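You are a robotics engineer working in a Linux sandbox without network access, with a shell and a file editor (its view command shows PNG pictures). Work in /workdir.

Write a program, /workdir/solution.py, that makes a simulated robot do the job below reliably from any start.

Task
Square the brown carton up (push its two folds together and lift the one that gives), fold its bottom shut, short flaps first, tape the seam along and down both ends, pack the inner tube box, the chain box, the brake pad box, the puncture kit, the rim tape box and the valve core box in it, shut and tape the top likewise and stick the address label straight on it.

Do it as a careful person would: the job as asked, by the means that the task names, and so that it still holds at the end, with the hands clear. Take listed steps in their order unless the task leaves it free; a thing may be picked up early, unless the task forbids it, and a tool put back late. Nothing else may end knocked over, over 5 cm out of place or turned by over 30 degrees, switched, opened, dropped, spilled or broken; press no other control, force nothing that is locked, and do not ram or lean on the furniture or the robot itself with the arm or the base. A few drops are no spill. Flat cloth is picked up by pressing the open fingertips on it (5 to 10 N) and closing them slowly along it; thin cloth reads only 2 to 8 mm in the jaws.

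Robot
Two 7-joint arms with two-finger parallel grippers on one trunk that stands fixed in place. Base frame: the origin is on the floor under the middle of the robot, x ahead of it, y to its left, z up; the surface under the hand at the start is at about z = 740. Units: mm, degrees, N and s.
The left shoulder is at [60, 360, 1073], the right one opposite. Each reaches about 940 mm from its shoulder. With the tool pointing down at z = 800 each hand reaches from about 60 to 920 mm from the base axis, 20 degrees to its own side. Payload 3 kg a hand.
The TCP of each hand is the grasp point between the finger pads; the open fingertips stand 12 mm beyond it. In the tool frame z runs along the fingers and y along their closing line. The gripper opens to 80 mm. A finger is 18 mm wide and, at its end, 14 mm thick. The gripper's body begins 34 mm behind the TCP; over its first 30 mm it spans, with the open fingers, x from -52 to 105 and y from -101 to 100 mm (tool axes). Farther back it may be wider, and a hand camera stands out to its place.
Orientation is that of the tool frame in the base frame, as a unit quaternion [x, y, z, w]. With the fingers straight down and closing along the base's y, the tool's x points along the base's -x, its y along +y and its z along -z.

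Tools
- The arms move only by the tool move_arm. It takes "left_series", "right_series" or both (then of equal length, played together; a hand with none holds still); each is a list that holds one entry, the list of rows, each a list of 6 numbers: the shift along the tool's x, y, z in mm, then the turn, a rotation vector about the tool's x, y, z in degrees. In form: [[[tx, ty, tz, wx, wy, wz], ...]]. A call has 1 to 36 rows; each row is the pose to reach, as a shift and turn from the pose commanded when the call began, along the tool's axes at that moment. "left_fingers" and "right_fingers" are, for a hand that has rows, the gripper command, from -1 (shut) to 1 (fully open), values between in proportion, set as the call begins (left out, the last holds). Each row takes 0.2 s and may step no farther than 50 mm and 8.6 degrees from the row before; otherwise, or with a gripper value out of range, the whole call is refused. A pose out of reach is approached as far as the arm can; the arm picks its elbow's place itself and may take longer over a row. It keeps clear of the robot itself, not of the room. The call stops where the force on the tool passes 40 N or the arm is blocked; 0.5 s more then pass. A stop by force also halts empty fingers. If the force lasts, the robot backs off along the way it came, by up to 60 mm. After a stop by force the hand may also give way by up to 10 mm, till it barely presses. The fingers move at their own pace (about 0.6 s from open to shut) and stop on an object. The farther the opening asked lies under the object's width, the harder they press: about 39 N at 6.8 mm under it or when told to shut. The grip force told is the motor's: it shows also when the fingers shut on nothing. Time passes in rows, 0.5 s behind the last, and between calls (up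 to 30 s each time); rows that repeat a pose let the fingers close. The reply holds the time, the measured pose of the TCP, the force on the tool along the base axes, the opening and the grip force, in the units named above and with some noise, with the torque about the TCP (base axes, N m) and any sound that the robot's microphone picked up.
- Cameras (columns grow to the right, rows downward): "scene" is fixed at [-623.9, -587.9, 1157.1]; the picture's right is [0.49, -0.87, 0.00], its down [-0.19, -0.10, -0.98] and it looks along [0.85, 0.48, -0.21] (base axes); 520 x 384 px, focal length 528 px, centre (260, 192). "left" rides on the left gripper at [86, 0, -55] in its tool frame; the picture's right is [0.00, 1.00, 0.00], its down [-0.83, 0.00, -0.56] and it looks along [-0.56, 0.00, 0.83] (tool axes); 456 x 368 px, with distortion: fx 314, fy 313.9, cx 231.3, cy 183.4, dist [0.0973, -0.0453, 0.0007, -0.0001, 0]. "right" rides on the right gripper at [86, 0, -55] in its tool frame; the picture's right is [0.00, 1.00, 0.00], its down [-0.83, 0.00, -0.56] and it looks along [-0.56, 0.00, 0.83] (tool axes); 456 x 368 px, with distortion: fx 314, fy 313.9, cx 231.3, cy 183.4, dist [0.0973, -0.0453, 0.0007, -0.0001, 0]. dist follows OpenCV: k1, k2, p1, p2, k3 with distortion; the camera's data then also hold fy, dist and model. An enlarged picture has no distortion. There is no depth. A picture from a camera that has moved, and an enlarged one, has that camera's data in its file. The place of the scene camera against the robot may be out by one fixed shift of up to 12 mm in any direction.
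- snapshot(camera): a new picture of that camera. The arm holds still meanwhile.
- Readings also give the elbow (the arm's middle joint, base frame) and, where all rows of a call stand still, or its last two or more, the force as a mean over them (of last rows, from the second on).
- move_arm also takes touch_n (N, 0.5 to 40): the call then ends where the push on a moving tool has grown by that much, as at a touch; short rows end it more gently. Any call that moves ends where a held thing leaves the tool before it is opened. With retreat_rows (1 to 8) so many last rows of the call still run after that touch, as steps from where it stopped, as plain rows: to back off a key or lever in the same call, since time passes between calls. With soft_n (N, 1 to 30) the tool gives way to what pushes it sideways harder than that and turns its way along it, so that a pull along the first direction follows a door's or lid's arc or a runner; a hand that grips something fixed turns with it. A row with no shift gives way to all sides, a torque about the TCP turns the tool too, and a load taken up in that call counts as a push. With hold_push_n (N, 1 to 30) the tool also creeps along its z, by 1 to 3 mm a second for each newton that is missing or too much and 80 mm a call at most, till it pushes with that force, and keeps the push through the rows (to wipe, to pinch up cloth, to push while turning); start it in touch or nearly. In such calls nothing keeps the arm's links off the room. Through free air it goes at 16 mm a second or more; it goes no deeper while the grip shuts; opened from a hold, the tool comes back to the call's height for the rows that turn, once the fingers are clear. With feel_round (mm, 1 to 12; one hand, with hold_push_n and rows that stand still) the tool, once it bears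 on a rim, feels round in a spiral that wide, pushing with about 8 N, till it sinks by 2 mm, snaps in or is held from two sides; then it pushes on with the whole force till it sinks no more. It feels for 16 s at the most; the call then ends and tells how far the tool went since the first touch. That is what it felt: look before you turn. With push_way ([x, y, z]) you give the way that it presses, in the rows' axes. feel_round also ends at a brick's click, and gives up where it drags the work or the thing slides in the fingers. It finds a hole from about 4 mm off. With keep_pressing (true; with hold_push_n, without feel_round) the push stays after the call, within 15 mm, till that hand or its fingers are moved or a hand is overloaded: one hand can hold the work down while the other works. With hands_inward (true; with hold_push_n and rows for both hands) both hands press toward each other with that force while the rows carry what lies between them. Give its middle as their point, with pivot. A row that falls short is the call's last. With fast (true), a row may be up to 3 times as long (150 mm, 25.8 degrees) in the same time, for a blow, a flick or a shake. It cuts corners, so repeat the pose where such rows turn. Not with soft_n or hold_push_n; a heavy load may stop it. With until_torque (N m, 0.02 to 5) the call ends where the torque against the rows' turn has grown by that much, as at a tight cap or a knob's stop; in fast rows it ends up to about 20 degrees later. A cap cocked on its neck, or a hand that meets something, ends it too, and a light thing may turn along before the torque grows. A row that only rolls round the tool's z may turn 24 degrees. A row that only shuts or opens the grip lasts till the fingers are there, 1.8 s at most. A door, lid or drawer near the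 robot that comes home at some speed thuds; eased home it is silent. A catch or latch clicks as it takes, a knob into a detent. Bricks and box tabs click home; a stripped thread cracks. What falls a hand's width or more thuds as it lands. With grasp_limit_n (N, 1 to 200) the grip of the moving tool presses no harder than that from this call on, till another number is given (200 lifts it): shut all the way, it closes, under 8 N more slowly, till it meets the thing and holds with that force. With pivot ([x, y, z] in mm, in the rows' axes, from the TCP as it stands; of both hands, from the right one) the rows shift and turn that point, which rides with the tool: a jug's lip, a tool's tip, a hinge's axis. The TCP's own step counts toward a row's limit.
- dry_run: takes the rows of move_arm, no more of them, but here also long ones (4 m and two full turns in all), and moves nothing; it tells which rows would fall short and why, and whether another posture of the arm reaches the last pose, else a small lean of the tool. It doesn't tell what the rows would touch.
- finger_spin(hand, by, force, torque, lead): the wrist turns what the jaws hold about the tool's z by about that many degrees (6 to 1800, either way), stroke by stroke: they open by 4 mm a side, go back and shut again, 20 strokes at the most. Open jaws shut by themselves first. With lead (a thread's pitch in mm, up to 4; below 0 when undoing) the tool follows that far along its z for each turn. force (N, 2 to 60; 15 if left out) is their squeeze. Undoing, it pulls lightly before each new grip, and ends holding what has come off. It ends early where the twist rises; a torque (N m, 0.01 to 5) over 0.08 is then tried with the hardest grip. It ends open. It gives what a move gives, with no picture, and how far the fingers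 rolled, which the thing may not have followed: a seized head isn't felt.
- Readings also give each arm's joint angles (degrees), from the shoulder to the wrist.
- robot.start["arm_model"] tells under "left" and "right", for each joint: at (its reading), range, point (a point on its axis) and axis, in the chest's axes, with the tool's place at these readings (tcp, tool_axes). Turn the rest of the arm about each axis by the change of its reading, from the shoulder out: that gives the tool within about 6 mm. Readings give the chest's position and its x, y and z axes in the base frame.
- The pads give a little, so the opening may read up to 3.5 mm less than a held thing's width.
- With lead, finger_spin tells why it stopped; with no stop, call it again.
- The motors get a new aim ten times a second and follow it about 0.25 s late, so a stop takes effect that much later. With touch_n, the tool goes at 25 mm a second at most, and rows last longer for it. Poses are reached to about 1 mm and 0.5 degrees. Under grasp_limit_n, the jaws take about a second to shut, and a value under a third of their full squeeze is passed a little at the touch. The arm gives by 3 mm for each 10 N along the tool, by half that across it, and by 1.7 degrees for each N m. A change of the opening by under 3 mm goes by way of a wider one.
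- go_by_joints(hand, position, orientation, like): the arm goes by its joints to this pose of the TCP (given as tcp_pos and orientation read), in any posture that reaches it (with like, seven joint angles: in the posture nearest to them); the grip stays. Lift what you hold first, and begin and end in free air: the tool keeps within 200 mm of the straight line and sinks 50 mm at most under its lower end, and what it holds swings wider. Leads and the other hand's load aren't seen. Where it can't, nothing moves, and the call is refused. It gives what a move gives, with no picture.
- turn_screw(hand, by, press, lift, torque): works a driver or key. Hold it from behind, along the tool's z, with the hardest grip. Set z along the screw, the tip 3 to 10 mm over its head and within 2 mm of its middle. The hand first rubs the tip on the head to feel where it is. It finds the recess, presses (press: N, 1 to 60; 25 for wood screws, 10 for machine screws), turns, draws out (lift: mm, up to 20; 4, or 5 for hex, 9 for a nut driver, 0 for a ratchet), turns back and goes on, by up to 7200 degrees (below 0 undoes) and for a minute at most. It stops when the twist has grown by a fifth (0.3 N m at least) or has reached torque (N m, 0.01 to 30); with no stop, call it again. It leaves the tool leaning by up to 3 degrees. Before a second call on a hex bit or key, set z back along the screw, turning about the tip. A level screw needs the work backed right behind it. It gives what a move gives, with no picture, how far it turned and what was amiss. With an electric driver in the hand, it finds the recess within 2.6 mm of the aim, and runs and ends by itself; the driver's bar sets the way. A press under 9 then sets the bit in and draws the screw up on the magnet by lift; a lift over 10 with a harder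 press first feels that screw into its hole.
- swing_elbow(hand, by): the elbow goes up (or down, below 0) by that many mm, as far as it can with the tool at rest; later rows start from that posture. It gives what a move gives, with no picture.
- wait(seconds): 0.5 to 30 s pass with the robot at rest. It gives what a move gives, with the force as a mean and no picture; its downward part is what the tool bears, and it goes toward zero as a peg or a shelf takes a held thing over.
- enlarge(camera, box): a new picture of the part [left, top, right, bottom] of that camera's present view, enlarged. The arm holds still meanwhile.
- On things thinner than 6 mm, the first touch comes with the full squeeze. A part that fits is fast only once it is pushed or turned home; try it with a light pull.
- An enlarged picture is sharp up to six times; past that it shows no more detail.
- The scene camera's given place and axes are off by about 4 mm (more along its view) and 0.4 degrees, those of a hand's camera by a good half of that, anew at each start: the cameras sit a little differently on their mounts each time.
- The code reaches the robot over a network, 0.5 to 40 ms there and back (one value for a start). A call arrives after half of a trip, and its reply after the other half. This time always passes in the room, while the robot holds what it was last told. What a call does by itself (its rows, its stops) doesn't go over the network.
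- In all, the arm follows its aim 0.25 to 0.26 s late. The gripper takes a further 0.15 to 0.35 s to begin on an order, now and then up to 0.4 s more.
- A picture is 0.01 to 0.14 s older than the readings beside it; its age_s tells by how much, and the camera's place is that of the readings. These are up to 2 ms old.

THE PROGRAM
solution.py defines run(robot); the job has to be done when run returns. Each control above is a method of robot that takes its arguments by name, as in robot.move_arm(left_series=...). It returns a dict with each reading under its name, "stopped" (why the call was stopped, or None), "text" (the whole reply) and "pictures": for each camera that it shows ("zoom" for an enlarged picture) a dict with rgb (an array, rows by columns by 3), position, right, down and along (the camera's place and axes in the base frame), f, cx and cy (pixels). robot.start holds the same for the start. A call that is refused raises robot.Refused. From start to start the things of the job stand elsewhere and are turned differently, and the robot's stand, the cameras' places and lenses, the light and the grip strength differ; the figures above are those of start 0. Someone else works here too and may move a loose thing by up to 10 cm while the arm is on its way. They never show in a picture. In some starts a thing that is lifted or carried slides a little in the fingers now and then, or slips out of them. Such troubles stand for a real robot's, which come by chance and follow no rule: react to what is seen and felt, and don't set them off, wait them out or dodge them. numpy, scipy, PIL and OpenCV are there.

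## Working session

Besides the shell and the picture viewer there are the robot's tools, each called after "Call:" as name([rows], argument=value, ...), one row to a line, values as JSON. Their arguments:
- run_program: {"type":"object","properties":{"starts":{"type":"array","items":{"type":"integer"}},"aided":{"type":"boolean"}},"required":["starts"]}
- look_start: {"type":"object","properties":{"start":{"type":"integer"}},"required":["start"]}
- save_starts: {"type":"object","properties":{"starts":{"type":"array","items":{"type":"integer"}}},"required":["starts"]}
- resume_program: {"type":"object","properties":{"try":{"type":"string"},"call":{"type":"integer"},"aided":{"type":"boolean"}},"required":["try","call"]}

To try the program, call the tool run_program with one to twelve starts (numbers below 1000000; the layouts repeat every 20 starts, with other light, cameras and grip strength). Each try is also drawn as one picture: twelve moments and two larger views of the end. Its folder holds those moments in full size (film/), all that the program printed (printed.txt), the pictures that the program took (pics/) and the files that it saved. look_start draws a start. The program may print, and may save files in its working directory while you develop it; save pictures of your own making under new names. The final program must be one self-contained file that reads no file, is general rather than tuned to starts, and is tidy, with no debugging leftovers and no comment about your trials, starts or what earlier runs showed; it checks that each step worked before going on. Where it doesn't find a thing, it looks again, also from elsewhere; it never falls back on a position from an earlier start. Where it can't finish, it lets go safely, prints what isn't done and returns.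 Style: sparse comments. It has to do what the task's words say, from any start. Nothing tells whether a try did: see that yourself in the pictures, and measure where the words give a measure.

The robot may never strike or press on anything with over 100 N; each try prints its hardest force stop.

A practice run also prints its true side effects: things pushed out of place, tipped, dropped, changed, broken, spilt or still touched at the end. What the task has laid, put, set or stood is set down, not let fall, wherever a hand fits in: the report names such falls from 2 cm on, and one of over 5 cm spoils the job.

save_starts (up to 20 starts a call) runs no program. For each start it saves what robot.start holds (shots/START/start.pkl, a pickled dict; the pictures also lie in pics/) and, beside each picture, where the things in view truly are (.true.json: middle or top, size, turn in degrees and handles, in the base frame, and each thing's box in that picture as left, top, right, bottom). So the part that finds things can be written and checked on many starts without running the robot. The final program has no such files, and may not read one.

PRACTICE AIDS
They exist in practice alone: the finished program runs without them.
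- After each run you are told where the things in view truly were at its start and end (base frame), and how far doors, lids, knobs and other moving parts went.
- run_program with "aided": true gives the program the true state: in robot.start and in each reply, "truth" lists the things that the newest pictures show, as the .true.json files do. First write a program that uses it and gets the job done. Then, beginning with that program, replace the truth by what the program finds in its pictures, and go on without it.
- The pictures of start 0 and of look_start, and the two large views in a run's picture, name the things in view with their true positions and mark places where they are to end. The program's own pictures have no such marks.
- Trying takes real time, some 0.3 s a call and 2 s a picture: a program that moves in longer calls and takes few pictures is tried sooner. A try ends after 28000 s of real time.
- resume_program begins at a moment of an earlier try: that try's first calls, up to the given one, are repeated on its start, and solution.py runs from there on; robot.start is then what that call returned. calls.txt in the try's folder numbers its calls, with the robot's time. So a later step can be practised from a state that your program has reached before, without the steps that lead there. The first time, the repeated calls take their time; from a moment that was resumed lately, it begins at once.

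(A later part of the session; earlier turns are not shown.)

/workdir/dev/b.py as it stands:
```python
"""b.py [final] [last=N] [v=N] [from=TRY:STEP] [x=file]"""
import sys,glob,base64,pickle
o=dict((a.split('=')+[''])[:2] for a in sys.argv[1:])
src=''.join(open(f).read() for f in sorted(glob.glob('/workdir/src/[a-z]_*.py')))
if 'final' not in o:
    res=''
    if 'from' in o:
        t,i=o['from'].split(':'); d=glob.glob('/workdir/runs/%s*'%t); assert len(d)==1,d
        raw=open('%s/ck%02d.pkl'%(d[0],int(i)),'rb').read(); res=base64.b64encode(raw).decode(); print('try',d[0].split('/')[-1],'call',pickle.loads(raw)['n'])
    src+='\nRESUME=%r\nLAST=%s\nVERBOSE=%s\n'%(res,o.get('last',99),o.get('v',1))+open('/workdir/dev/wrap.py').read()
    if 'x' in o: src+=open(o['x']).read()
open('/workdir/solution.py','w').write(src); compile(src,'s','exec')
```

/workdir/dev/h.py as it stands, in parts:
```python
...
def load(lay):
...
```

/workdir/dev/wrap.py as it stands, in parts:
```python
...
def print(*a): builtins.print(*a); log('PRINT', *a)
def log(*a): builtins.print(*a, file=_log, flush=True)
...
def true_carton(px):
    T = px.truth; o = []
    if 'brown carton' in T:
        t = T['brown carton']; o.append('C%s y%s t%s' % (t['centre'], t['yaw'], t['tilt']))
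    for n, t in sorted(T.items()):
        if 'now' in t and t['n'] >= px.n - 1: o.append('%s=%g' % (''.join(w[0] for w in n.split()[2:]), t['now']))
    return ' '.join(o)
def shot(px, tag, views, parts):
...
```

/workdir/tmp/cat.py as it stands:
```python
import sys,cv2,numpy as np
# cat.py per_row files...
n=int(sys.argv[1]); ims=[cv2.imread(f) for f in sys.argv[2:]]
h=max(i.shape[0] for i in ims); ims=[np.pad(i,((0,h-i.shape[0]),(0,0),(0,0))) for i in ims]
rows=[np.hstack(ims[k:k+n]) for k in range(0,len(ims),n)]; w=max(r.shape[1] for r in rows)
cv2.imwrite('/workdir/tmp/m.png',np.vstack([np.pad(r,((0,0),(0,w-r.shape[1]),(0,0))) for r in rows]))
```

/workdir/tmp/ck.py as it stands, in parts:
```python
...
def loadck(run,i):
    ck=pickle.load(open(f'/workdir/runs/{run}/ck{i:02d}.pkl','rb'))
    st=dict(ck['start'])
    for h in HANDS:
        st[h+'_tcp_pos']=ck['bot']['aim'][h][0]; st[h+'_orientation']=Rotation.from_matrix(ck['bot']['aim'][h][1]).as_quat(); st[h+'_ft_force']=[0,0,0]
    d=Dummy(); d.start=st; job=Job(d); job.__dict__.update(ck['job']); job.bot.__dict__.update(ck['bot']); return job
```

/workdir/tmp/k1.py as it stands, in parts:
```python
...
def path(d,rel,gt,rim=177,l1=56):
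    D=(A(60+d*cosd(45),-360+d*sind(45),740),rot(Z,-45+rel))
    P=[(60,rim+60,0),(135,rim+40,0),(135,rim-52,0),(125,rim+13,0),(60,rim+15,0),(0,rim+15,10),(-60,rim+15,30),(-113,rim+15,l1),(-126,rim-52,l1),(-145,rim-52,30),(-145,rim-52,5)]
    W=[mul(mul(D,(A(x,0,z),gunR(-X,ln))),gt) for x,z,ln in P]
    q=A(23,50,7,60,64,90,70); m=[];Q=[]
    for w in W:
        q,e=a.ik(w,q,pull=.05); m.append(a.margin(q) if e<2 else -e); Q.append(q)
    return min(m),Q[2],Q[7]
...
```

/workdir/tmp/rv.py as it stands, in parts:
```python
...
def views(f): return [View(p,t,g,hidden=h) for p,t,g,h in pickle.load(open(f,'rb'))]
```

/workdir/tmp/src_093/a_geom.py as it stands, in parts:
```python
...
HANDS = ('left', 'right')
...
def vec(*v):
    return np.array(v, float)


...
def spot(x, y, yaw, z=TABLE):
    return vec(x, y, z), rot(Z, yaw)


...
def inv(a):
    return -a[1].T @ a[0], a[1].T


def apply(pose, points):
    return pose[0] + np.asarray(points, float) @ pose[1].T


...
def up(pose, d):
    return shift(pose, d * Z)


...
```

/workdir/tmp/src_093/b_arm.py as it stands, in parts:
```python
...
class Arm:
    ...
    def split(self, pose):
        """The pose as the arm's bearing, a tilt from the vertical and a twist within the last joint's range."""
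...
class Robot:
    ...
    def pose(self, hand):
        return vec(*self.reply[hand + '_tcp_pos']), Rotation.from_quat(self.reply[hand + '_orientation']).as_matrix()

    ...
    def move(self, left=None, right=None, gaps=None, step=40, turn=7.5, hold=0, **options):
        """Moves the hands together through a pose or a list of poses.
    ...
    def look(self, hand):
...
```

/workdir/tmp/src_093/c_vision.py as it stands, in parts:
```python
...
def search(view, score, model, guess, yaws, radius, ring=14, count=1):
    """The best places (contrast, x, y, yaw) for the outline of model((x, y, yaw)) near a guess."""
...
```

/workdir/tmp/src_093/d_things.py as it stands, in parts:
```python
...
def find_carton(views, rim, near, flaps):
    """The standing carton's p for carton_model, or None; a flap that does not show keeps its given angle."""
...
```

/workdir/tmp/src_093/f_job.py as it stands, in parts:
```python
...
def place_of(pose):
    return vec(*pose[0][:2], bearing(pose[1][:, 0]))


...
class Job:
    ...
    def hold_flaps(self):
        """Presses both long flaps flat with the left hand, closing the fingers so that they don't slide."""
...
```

View /workdir/tmp/m.png

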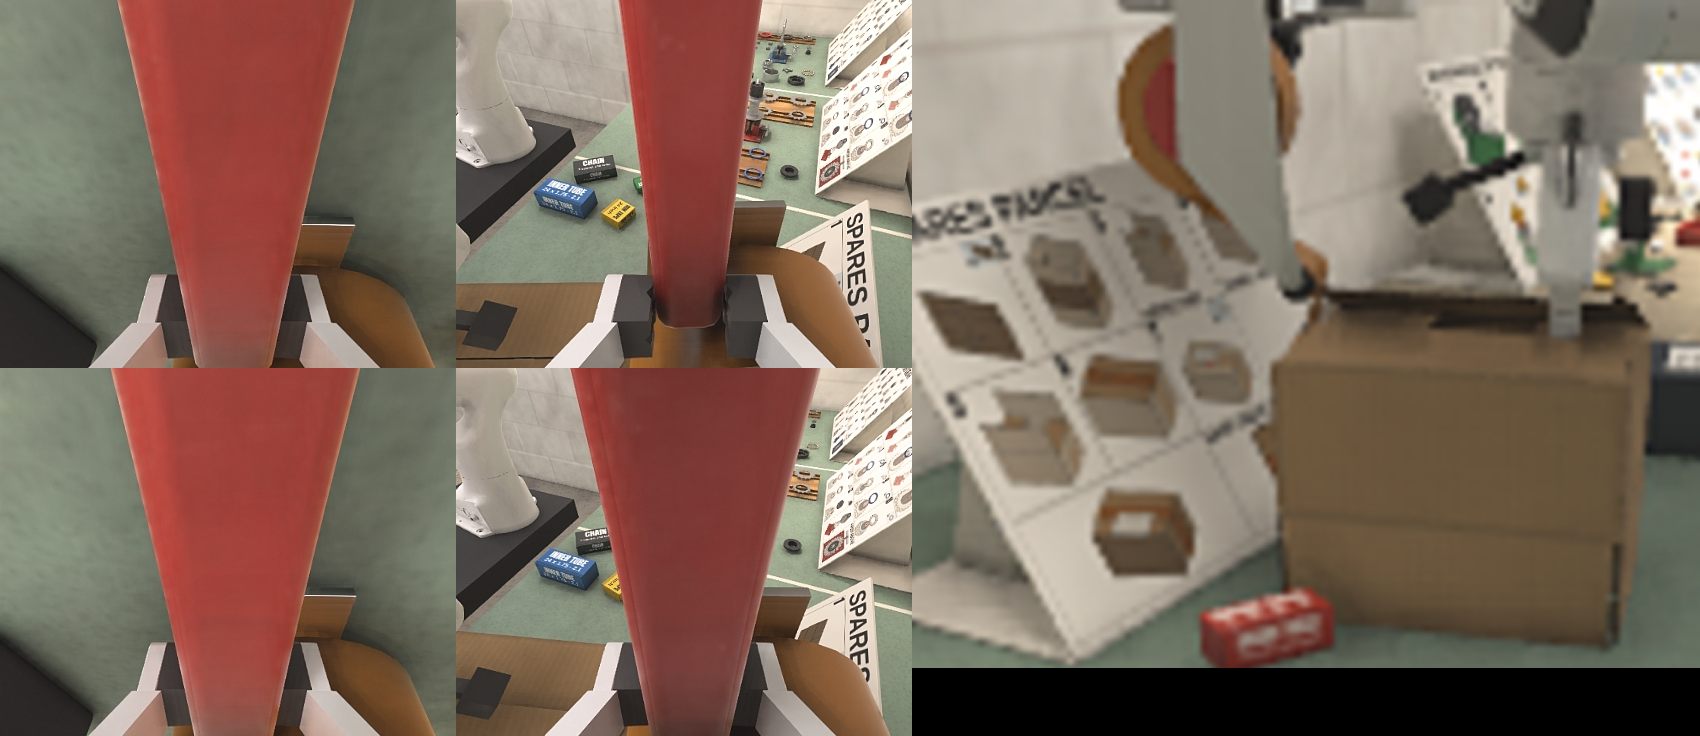

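```bash
cd /workdir; sed -n 288,300p src/f_job.py; python3 - <<'E'
import glob,re,collections
R=collections.defaultdict(list)
for f in sorted(glob.glob('/workdir/runs/09[0-3]_*/log.txt')+glob.glob('/workdir/runs/08[3-9]_*/log.txt')):
    L=open(f).read().split('\n')
    for i,l in enumerate(L):
        if 'G droop' in l:
            m=re.search(r'l \[\s*(-?\d+)\s+(-?\d+)\s+(-?\d+)\] F\[\s*(\S+)\s+(\S+)\s+([^\]\s]+)\s*\] g(\d+)',L[i-1])
            if m:
                z=int(m[3]); tops=[int(x.split()[2].split(',')[1]) for x in L[i:i+90] if x.startswith('  R ') and x.split()[2].startswith('40,')]
                R[z>900].append((z,float(m[6]),int(m[7]),tops[:1],float(l.split()[2]),f.split('/')[3]))
for k,v in R.items():
    print(collections.Counter(x[0] for x in v)); v.sort(); print(v[-5:]); print(sorted(x[1] for x in v)[::8]); print(collections.Counter(x[2] for x in v)); print(collections.Counter(tuple(x[3]) for x in v)); print(sorted(x[4] for x in v)[-8:], sorted(x[4] for x in v)[:4])
E
grep -l "right hand): the held thing left" runs/0[89]*/printed.txt | while read f; do d=$(dirname $f); echo $d; grep -B2 -A1 "right hand): the held thing left" $d/log.txt | grep -v PRINT | sed 's/ l \[[^r]*r \[/ r [/' | cut -c1-150; done
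```

```text
        self.flat = way[-1]
        bot.move(**on(presses - 30, self.flat), step=15)

    def slide(self, hand, begin, end, gap):
        """Slides a thing over the bench with the fingertips pressed on it."""
        bot = self.bot
        bot.travel(**{hand: up(begin, 25)}, gaps=gap, then={hand: [begin, end]})
        bot.move(**{hand: up(begin, -10)}, step=4, touch_n=3)
        level = bot.pose(hand)[0][2] - 2.5
        for pose in (begin, end):
            bot.move(**{hand: at_height(pose, level)}, step=4, turn=2, hold=2)
        bot.move(**{hand: up(end, 45)}, step=15)

Counter({931: 39, 932: 15, 934: 2, 933: 2, 937: 1, 930: 1})
[(933, 7.4, 35, [12], -0.8, '091_start354'), (933, 10.1, 39, [13], 0.5, '092_start412'), (934, 7.9, 36, [15], 0.6, '091_start356'), (934, 9.6, 49, [17], 1.1, '091_start345'), (937, 18.7, 51, [36], 0.8, '093_start452')]
[7.2, 9.0, 9.4, 9.8, 10.1, 10.5, 11.3, 11.8]
Counter({43: 8, 38: 7, 39: 7, 41: 6, 36: 5, 40: 4, 37: 3, 45: 3, 46: 3, 33: 2, 42: 2, 49: 2, 47: 2, 35: 2, 27: 1, 31: 1, 52: 1, 51: 1})
Counter({(12,): 17, (15,): 14, (13,): 13, (14,): 8, (16,): 3, (11,): 2, (18,): 1, (17,): 1, (36,): 1})
[1.3, 1.4, 1.6, 1.9, 1.9, 2.8, 2.8, 3.5] [-2.3, -1.9, -0.8, -0.6]
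Counter({857: 42, 856: 13})
[(857, 16.9, 38, [14], 0.8, '093_start435'), (857, 18.1, 34, [15], -0.9, '083_start112'), (857, 18.9, 32, [14], -0.4, '092_start404'), (857, 19.2, 53, [18], 1.2, '083_start101'), (857, 21.9, 36, [17], 1.1, '090_start310')]
[7.1, 10.5, 12.4, 13.9, 15.3, 15.7, 17.5]
Counter({32: 7, 29: 6, 33: 6, 30: 5, 31: 4, 35: 4, 36: 4, 27: 3, 37: 3, 38: 3, 26: 2, 28: 2, 34: 2, 21: 1, 25: 1, 24: 1, 53: 1})
Counter({(16,): 14, (14,): 13, (15,): 11, (13,): 6, (17,): 5, (18,): 4, (19,): 1, (12,): 1})
[1.4, 1.4, 1.7, 2.1, 2.2, 2.3, 2.9, 3.1] [-2.5, -2.5, -1.6, -1.2]
runs/080_start76
    92 move 155s r [ 639 -318  773] F[-1.5 -0.3  0.2] g30  
    93 move 157s r [ 641 -316  778] F[-0.3  3.7  8.3] g22 T[-50   8  -3]  
    95 move 162s r [ 642 -319 1070] F[-0.2  0.1  0. ] g0 [-2, 45, 7, 53, 3, 129, 11] stopped in row 22 (right hand): the held thing left the tool; the
    96 move 163s r [ 657 -320 1083] F[ 0.2 -0.3  0.5] g0  
runs/083_start118
       [-0.1, -0.2, -1. ]]))])
    176 move 279s r [ 602 -155 1069] F[-0.6 -0.2 -3.8] g22 T[ 7 22 -7] [-3, 5, 28, 114, -19, 60, 32] 
    177 move 281s r [ 602 -155 1001] F[ 0.9 -0.7 -1.2] g0 [-2, 10, 26, 119, -24, 52, 37] stopped in row 8 (right hand): the held thing left the tool; 
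    177 SOUND ['heard: thud']
    178 move 282s r [ 599 -150 1062] F[0.3 0.  0.1] g0  
runs/087_start118
    389 move 604s r [ 611 -148  772] F[-0.3 -0.1 -0.2] g50 [152, -58, -123, 113, -87, 62, 76] stopped in row 6 (right hand): the force on the tool cha
    390 move 606s r [ 612 -148  772] F[ 0.5 -0.6  2.2] g31  
    391 move 608s r [ 625 -147  769] F[ 0.5  0.3 -0.5] g30 [153, -59, -123, 110, -87, 63, 75] stopped in row 3 (right hand): the held thing left the t
    392 move 611s r [ 621 -142 1060] F[ 0.7  0.  -0.3] g29 [135, -38, -94, 109, -60, 79, 58] 
--
    395 go_b 620s r [ 542 -104 1144] F[-0.2 -0.3 -0.6] g80 [31, -3, -3, 112, 2, 71, -63] 
  397 find_carton  [543.   61.7  20.9   2.6  90.   90.   83.1  84. ] err [6.0 0.5] -0.1 | C[521.0, 136.0, 866.0] y-159.0 t90 bbf=90.2 bw=92.5 fbf=90.3
FAILED Dropped('stopped in row 3 (right hand): the held thing left the tool; the commanded pose is now the measured one') [('experiment', 2182), ('att
    left [ 542.5  227.5 1144.9] aim [ 542.7  226.7 1144.2] [ 18. -11.  -3. 120.   1.  71. -75.]
runs/091_start373
       [ 0.1,  0.4,  0.9],
       [ 1. ,  0. , -0.1]]))])
    85 move 155s r [ 575  -22 1144] F[ 0.4  0.4 -0.3] g0 [5, 33, 17, 74, 46, 111, 55] stopped in row 12 (right hand): the held thing left the tool; th
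    85 SOUND ['heard: thud']
    86 move 156s r [ 590  -34 1152] F[-0.2 -0.3 -0.2] g0  
runs/093_start421
    92 move 158s r [ 521 -342  771] F[-0.7 -0.8  0.1] g30  
    93 move 160s r [ 522 -340  774] F[1.4 0.9 5.4] g24 T[-32   9   3]  
    95 move 166s r [ 521 -341 1072] F[ 0.4 -0.2 -0.4] g0 [-6, 16, 10, 97, -1, 114, 2] stopped in row 22 (right hand): the held thing left the tool; th
    95 SOUND ['heard: thud']
    96 move 166s r [ 538 -340 1087] F[ 0.5 -0.2 -0.1] g0  
runs/093_start422
    499 move 856s l [505 114 861] F[-2.8 -1.3 23.2] g11  
    500 move 858s r [448  69 879] F[ 0.9  1.  -0.3] g33  
    501 move 861s r [445  41 883] F[-0.9  0.3 -0.5] g24 T[-1 13 -9] [1, 21, 41, 133, 113, 26, -15] stopped in row 11 (right hand): the held thing left
    502 move 863s r [445  25 985] F[ 0.7 -0.3  0.1] g27  
runs/093_start433
    333 move 573s r [ 545 -208  773] F[-0.2  1.4  6. ] g23 T[-33   7   3]  
    335 move 578s r [ 543 -210 1069] F[-0.2  0.3 -3.2] g22 T[ 8 12  8] [15, 24, -2, 86, 8, 116, 9] 
    336 move 581s r [ 557  -92 1094] F[0.3 1.4 0.2] g0 [15, 31, 0, 77, 35, 118, 35] stopped in row 9 (right hand): the held thing left the tool; the c
    336 SOUND ['heard: thud']
    337 move 581s r [ 573  -98 1103] F[ 0.  -0.1 -0.1] g0  
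runs/093_start450
    347 move 601s r [ 534 -246 1070] F[-0.2 -0.2 -0.2] g0 [13, 19, -7, 94, 15, 112, 16] 
    347 SOUND ['heard: thud']
    348 move 602s r [ 535 -244 1070] F[ 0.   0.8 -0.2] g0 [13, 19, -7, 94, 15, 112, 16] stopped in row 2 (right hand): the held thing left the tool; t
    349 move 603s r [ 548 -248 1084] F[ 0.5 -0.6  0.2] g0  
runs/093_start452
    109 move 189s l [ 536   74 1135] F[-1.  -0.8 -0.5] g34 [26, -1, 4, 111, 2, 70, -60] 
    110 move 195s r [ 406 -300 1071] F[-0.3  0.2 -4.6] g22 T[ 9 25 -6] [7, -40, 5, 157, -2, 56, 13] 
    111 move 199s r [ 406 -299  826] F[ 0.1 -0.5 -0.1] g0 [-13, 3, 15, 165, -46, 7, 49] stopped in row 18 (right hand): the held thing left the tool; 
    111 SOUND ['heard: thud']
    112 move 202s r [ 401 -296 1060] F[-0.8  1.2 -0.8] g0 [5, -40, 8, 159, 0, 55, 13] 
```

```bash
cd /workdir; sed -n 120,160p dev/wrap.py; cat tmp/ed.py; cat > tmp/xh.py <<'E'
def experiment(job,px):
    bot=job.bot
    for h in HANDS: bot.aim[h]=bot.pose(h)
    job.carton=spot(535.1,-91.6,20.5); job.flaps=vec(87.9,89.2,50.9,50.7)
    mv=bot.move
    def mv2(*a,**k):
        mv(*a,**k)
        if LOOK[0]:
            v=bot.look('left'); log('   T',true_carton(px))
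    bot.move=mv2
    LOOK=[0]
    for i in range(3):
        LOOK[0]=i>0
        job.hold_flaps()
        shot(px,'hold',[bot.look('left'),bot.look('right')],None); log('HOLD',true_carton(px))
        LOOK[0]=1
        bot.move(left=up(bot.aim['left'],80),step=15)
E
python3 dev/b.py from=093_start452:6 x=tmp/xh.py; sed -n 168,174p runs/093_start452/calls.txt | cut -c1-120
```

```text
                         'bot': {k: getattr(job.bot, k) for k in ('aim', 'above')}}, open('ck%02d.pkl' % i, 'wb'))
            log('== %d %s (call %d, %.0fs)' % (i, name, px.n, px.t))
            if hasattr(job, 'attempt'): job.attempt(name, step)
            else: step()
        log('DONE', px.n, px.t)
    except Exception as e:
        log('FAILED', repr(e), [(f.name, f.lineno) for f in traceback.extract_tb(e.__traceback__)][1:])
        for h in HANDS: log('   ', h, job.bot.pose(h)[0], 'aim', job.bot.aim[h][0], np.round(job.bot.reply[h + '_joint angles']))
    for cam in ('scene', 'left', 'right'):
        cv2.imwrite('end_%s.png' % cam, px.snapshot(camera=cam)['pictures'][cam]['rgb'][:, :, ::-1])
    log('end', true_carton(px))
def _p(f): return f if f.startswith('/') else '/workdir/src/'+f
def sub(f,a,b):
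    f=_p(f); s=open(f).read(); assert s.count(a)==1,(f,a,s.count(a)); open(f,'w').write(s.replace(a,b))
def cut(f,a,b,new):
    f=_p(f); s=open(f).read(); assert s.count(a)==1,(f,a,s.count(a)); i=s.index(a); j=s.index(b,i+1) if b else len(s); open(f,'w').write(s[:i]+new+s[j:])
F,E,D,C,B,A=['/workdir/src/'+n for n in ('f_job.py','e_poses.py','d_things.py','c_vision.py','b_arm.py','a_geom.py')]
try 093_start452 call 82
168 279.0 s move_arm
169 279.0 s snapshot
170 284.0 s move_arm
171 288.5 s move_arm
172 291.0 s move_arm
173 291.8 s move_arm
174 292.7 s move_arm
```

Call:
resume_program(try="093_start452", call=171, aided=true)

```text
start 452: the program ran to its end; ended at 321 s after 43 calls; force stops 1, the hardest at 40 N; side effects: tape gun is still touched; picture: runs/094_start452/film.png
truly, at the start (base frame, mm): brown carton middle [389.0, 35.0, 742.0], turned -76.0 degrees; inner tube box middle [337.0, 233.0, 761.0], turned -1.0 degrees; brown carton inside top [346.0, 24.0, 818.0], turned -76.0 degrees; chain box middle [337.0, 345.0, 754.0], turned 37.0 degrees; brake pad box middle [599.0, 81.0, 755.0], turned -121.0 degrees; puncture kit middle [481.0, 350.0, 751.0], turned -135.0 degrees; rim tape box middle [460.0, 236.0, 752.0], turned -105.0 degrees; valve core box middle [653.0, 254.0, 752.0], turned 71.0 degrees; address label middle [454.0, -465.0, 815.0], turned -77.0 degrees; sprocket spacer middle [553.0, 455.0, 755.0], turned -90.0 degrees; brown carton back top flap middle [511.0, -90.0, 751.0], turned to 0.0 degrees (shut 90.0, open 0.0); brown carton back wall middle [425.0, -111.0, 751.0], turned to 178.0 degrees (shut 90.0, open 0.0); sprocket spacer middle [628.0, 455.0, 755.0], turned -90.0 degrees; brown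 carton front top flap middle [475.0, 56.0, 742.0], turned to 0.0 degrees (shut 90.0, open 0.0); brown carton back bottom flap middle [339.0, -132.0, 751.0], turned to 0.0 degrees (shut 90.0, open 0.0); twelve-tooth sprocket middle [563.0, 540.0, 756.0], turned -90.0 degrees
truly, at the end (base frame, mm): brown carton middle [511.0, 4.0, 866.0], turned -162.0 degrees; inner tube box middle [337.0, 233.0, 761.0], turned -1.0 degrees; brown carton inside top [534.0, -69.0, 911.0], turned -162.0 degrees; chain box middle [337.0, 345.0, 754.0], turned 37.0 degrees; brake pad box middle [599.0, 81.0, 755.0], turned -121.0 degrees; puncture kit middle [481.0, 350.0, 751.0], turned -135.0 degrees; rim tape box middle [460.0, 236.0, 752.0], turned -105.0 degrees; valve core box middle [653.0, 254.0, 752.0], turned 71.0 degrees; address label middle [454.0, -465.0, 815.0], turned -77.0 degrees; red tape gun middle [748.0, -85.0, 1127.0], turned 84.0 degrees; brown carton back bottom flap middle [542.0, -116.0, 942.0], turned to 49.7 degrees (shut 90.0, open 0.0); brown carton right bottom flap middle [461.0, -94.0, 914.0], turned to 88.7 degrees (shut 90.0, open 0.0); brown carton front bottom flap middle [520.0, -23.0, 942.0], turned to 49.6 degrees (shut 90.0, open 0.0); brown carton right wall middle [425.0, -104.0, 866.0], turned to 87.4 degrees (shut 90.0, open 0.0); brown carton back wall middle [551.0, -144.0, 866.0], turned to 92.6 degrees (shut 90.0, open 0.0); brown carton left bottom flap middle [601.0, -46.0, 914.0], turned to 89.3 degrees (shut 90.0, open 0.0)
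truly, parts that move: brown carton back top flap turns from 90 (shut) to 0 (open) degrees: 0 at the start, 0 to 1.9 on the way, 0.6 at the end; brown carton back wall turns from 90 (shut) to 0 (open) degrees: 178 at the start, 45.8 to 178 on the way, 92.6 at the end; brown carton front top flap turns from 90 (shut) to 0 (open) degrees: 0 at the start, 0 to 2.1 on the way, 1.5 at the end; brown carton back bottom flap turns from 90 (shut) to 0 (open) degrees: 0 at the start, 0 to 89.8 on the way, 49.7 at the end; brown carton left top flap turns from 90 (shut) to 0 (open) degrees: 0 at the start, 0 to 0 on the way, 0 at the end; brown carton left wall turns from 90 (shut) to 0 (open) degrees: 2 at the start, 2 to 134.2 on the way, 87.4 at the end; brown carton left bottom flap turns from 90 (shut) to 0 (open) degrees: 0 at the start, 0 to 162.3 on the way, 89.3 at the end; brown carton front bottom flap turns from 90 (shut) to 0 (open) degrees: 0 at the start, 0 to 90 on the way, 49.6 at the end
```

```bash
cd /workdir; cut -c1-200 runs/094_start452/log.txt; python3 tmp/cat.py 1 runs/094_start452/v*hold.png
```

```text
    83 move 291s l [ 481 -112 1032] F[0.5 0.6 0. ] g80 [34, 17, 16, 102, -5, 61, -108] 
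    84 move 292s l [ 480 -112 1012] F[ 0.4 -0.9  0.7] g80  
    85 move 293s l [ 479 -112  965] F[-0.8 -0.9  1. ] g80  
    86 move 294s l [ 478 -113  960] F[0.1 1.1 0.9] g74  
    87 move 295s l [ 478 -112  952] F[ 0.  -1.7  3. ] g63  
    88 move 296s l [ 478 -113  944] F[-1.2 -0.9  5.4] g55  
    89 move 298s l [ 479 -115  938] F[-3.7 -0.5 20.6] g51  
HOLD C[516.0, 6.0, 866.0] y-167.0 t90 bbf=68.4 bw=92 fbf=85.1 lbf=89.5 rbf=89.2 rtf=0
    92 move 300s l [ 478 -112 1007] F[ 0.3 -0.1 -0.7] g51  
   T C[514.0, 2.0, 866.0] y-164.0 t90 bbf=49.6 bw=92.6 fbf=49.6 lbf=89.1 rbf=88.7 rw=87.4
    94 move 302s l [ 479 -113 1013] F[-0.1  0.7  1.2] g80  
   T C[514.0, 2.0, 866.0] y-164.0 t90 bbf=49.6 bw=92.6 fbf=49.6 lbf=89.1 rbf=88.7 rw=87.4
    96 move 303s l [ 478 -113  964] F[ 1.1 -0.5  2.2] g80  
   T C[511.0, 9.0, 866.0] y-165.0 t88 bbf=49.6 bw=92.6 fbf=65.9 lbf=89.1 rbf=88.7 rtf=0
    98 move 304s l [ 479 -114  959] F[ 0.  -0.2  1.5] g74  
   T C[513.0, 10.0, 866.0] y-165.0 t90 bbf=49.5 bw=92.6 fbf=67.7 lbf=89.1 rbf=88.7 rtf=0
    100 move 305s l [ 479 -113  952] F[ 0.8 -0.4  3. ] g62  
   T C[513.0, 8.0, 866.0] y-165.0 t90 bbf=49.5 bw=92.6 fbf=73.2 lbf=89.3 rbf=88.7 rtf=0
    102 move 306s l [ 479 -114  944] F[0.2 0.4 6.7] g55  
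   T C[514.0, 8.0, 866.0] y-165.0 t90 bbf=55.5 bw=92.6 fbf=80.4 lbf=89.5 rbf=88.8 rtf=0
    104 move 309s l [ 479 -115  937] F[-1.7 -1.  19.4] g50  
   T C[513.0, 8.0, 866.0] y-165.0 t90 bbf=68.6 btf=1.7 bw=92.6 fbf=85.7 lbf=89.6 lw=87.4
HOLD C[513.0, 8.0, 866.0] y-165.0 t90 bbf=68.6 btf=1.7 bw=92.6 fbf=85.7 lbf=89.6 lw=87.4
    108 move 311s l [ 479 -113 1006] F[ 0.6  0.5 -0.3] g51  
   T C[513.0, 3.0, 866.0] y-163.0 t90 bbf=49.7 bw=92.6 fbf=49.6 lbf=89.2 rbf=88.7 rw=87.4
    110 move 312s l [ 479 -113 1013] F[0.2 0.3 0.4] g80  
   T C[513.0, 3.0, 866.0] y-163.0 t90 bbf=49.7 bw=92.6 fbf=49.6 lbf=89.2 rbf=88.7 rw=87.4
    112 move 313s l [ 479 -114  966] F[ 0.2 -1.2  1.8] g80  
   T C[511.0, 10.0, 866.0] y-163.0 t88 bbf=49.6 bw=92.6 fbf=64.3 lbf=89.2 rbf=88.7 rtf=0
    114 move 314s l [ 479 -113  960] F[-0.6 -0.1  2. ] g74  
   T C[511.0, 11.0, 866.0] y-164.0 t90 bbf=49.6 bw=92.6 fbf=66.7 lbf=89.2 rbf=88.7 rtf=0
    116 move 315s l [ 480 -112  953] F[ 0.7 -0.2  2. ] g63  
   T C[513.0, 10.0, 866.0] y-164.0 t90 bbf=49.6 bw=92.6 fbf=72.6 lbf=89.2 rbf=88.7 rtf=0
    118 move 317s l [ 480 -114  944] F[ 1.2 -0.1  4.5] g55  
   T C[512.0, 9.0, 866.0] y-164.0 t90 bbf=53.2 bw=92.6 fbf=79.8 lbf=89.4 rbf=88.8 rtf=0
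    120 move 319s l [ 480 -116  937] F[-1.6  0.  18.9] g51  
   T C[513.0, 9.0, 866.0] y-164.0 t90 bbf=68.7 btf=1.3 bw=92.6 fbf=86.1 lbf=89.6 lw=87.4
HOLD C[513.0, 9.0, 866.0] y-164.0 t90 bbf=68.7 btf=1.3 bw=92.6 fbf=86.1 lbf=89.6 lw=87.4
    124 move 321s l [ 480 -113 1006] F[ 0.7  0.  -0.2] g51  
   T C[511.0, 4.0, 866.0] y-162.0 t90 bbf=49.7 bw=92.6 fbf=49.6 lbf=89.3 rbf=88.7 rw=87.4
```

View /workdir/tmp/m.png

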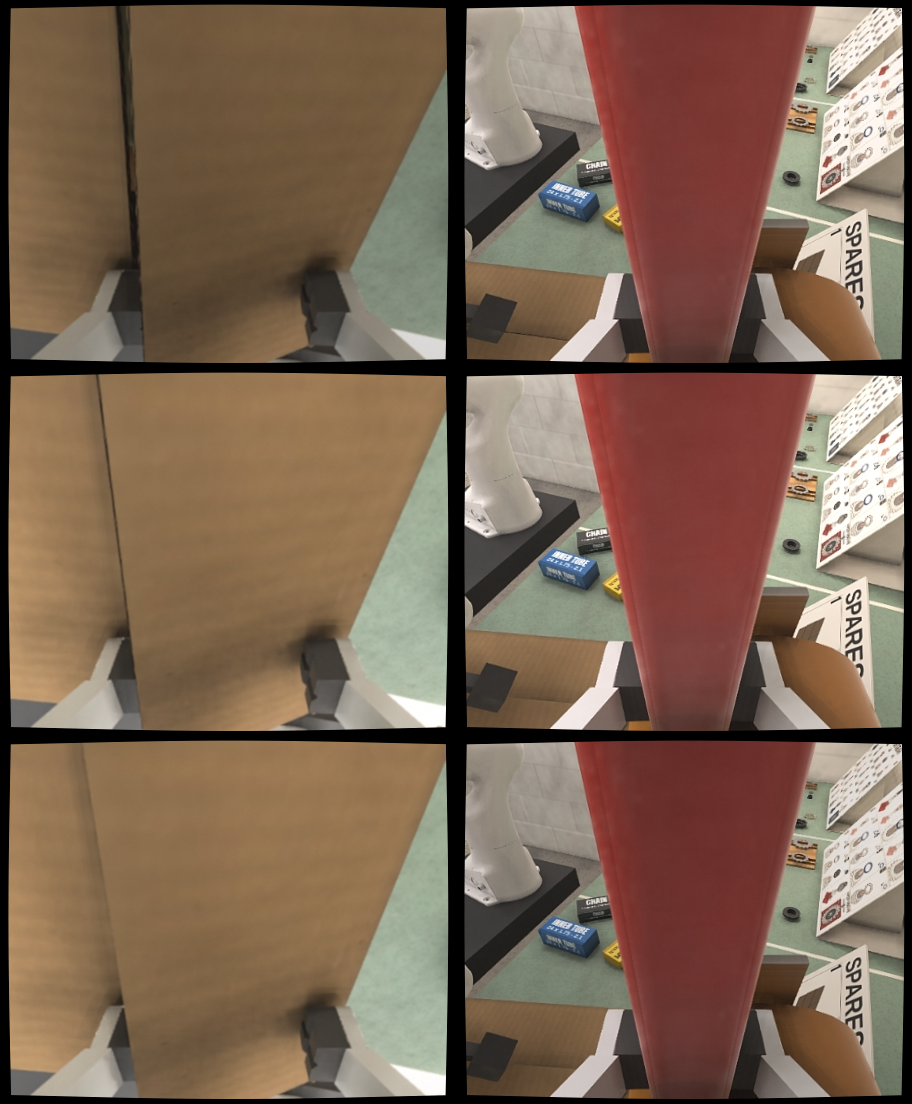

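```bash
cd /workdir; cat tmp/ck.py; grep -n -A8 "def eased\|def between\|def is_near" src/a_geom.py; cat > tmp/sv.py <<'E'
exec(open('/workdir/tmp/ck.py').read())
import glob,os
out=[]
for d in sorted(glob.glob('/workdir/runs/09[123]_*')):
    r=os.path.basename(d)
    for i in (6,19):
        if not os.path.exists(d+'/ck%02d.pkl'%i): continue
        n=pickle.load(open(d+'/ck%02d.pkl'%i,'rb'))['n']; j=loadck(r,i)
        vs=views(d+'/v%03d_carton.pkl'%n)[:1]
        p=find_carton(vs,j.rim,place_of(j.carton),j.flaps)
        if p is None: print(r,i,None); continue
        e=apply(inv(j.carton),spot(*p[:3])[0]); out.append((*e[:2],p[2]-place_of(j.carton)[2],p[3]-j.shear))
out=np.array(out); print(len(out),out.mean(0),out.std(0),np.abs(out).max(0)); print(np.sort(np.abs(out),0)[-6:].T)
E
time python3 tmp/sv.py
```

```text
exec(open('/workdir/tmp/rv.py').read())
class Dummy: pass
def loadck(run,i):
    ck=pickle.load(open(f'/workdir/runs/{run}/ck{i:02d}.pkl','rb'))
    st=dict(ck['start'])
    for h in HANDS:
        st[h+'_tcp_pos']=ck['bot']['aim'][h][0]; st[h+'_orientation']=Rotation.from_matrix(ck['bot']['aim'][h][1]).as_quat(); st[h+'_ft_force']=[0,0,0]
    d=Dummy(); d.start=st; job=Job(d); job.__dict__.update(ck['job']); job.bot.__dict__.update(ck['bot']); return job
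118:def is_near(a, b, distance, turn):
119-    return np.linalg.norm(a[0] - b[0]) < distance and angle(a[1].T @ b[1]) < turn
120-
121-
122:def between(a, b, k, about=(0, 0, 0)):
123-    """The pose at the share k of the way from a to b; its point `about` goes straight."""
124-    turn = Rotation.from_rotvec(k * Rotation.from_matrix(a[1].T @ b[1]).as_rotvec())
125-    return touch((1 - k) * apply(a, about) + k * apply(b, about), a[1] @ turn.as_matrix(), about)
126-
127-
128-def paces(a, b, step, turn):
129-    return int(max(np.linalg.norm(b[0] - a[0]) / step, angle(a[1].T @ b[1]) / turn) + 0.999)
130-
--
137:def eased(a, b, n=12):
138-    """Hand poses from a to b that start and end slowly, the wrist going straight."""
139-    return [between(a, b, (1 - cos(180 * (k + 1) / n)) / 2, WRIST) for k in range(n)]
140-
141-
142-def touch(p, R, at=(0, 0, 12)):
143-    """The pose that puts the tool's point `at` on p."""
144-    return p - R @ vec(*at), R
145-
69 [-1.  -0.5 -0.   0.8] [1.6 1.5 0.2 1.4] [6.  4.7 0.6 5.9]
[[3.  3.2 3.7 4.3 4.4 6. ]
 [2.9 3.  3.  3.2 3.6 4.7]
 [0.4 0.4 0.5 0.6 0.6 0.6]
 [2.9 3.  3.1 3.4 4.6 5.9]]
real	0m17.688s
user	0m17.412s
sys	0m0.736s
```

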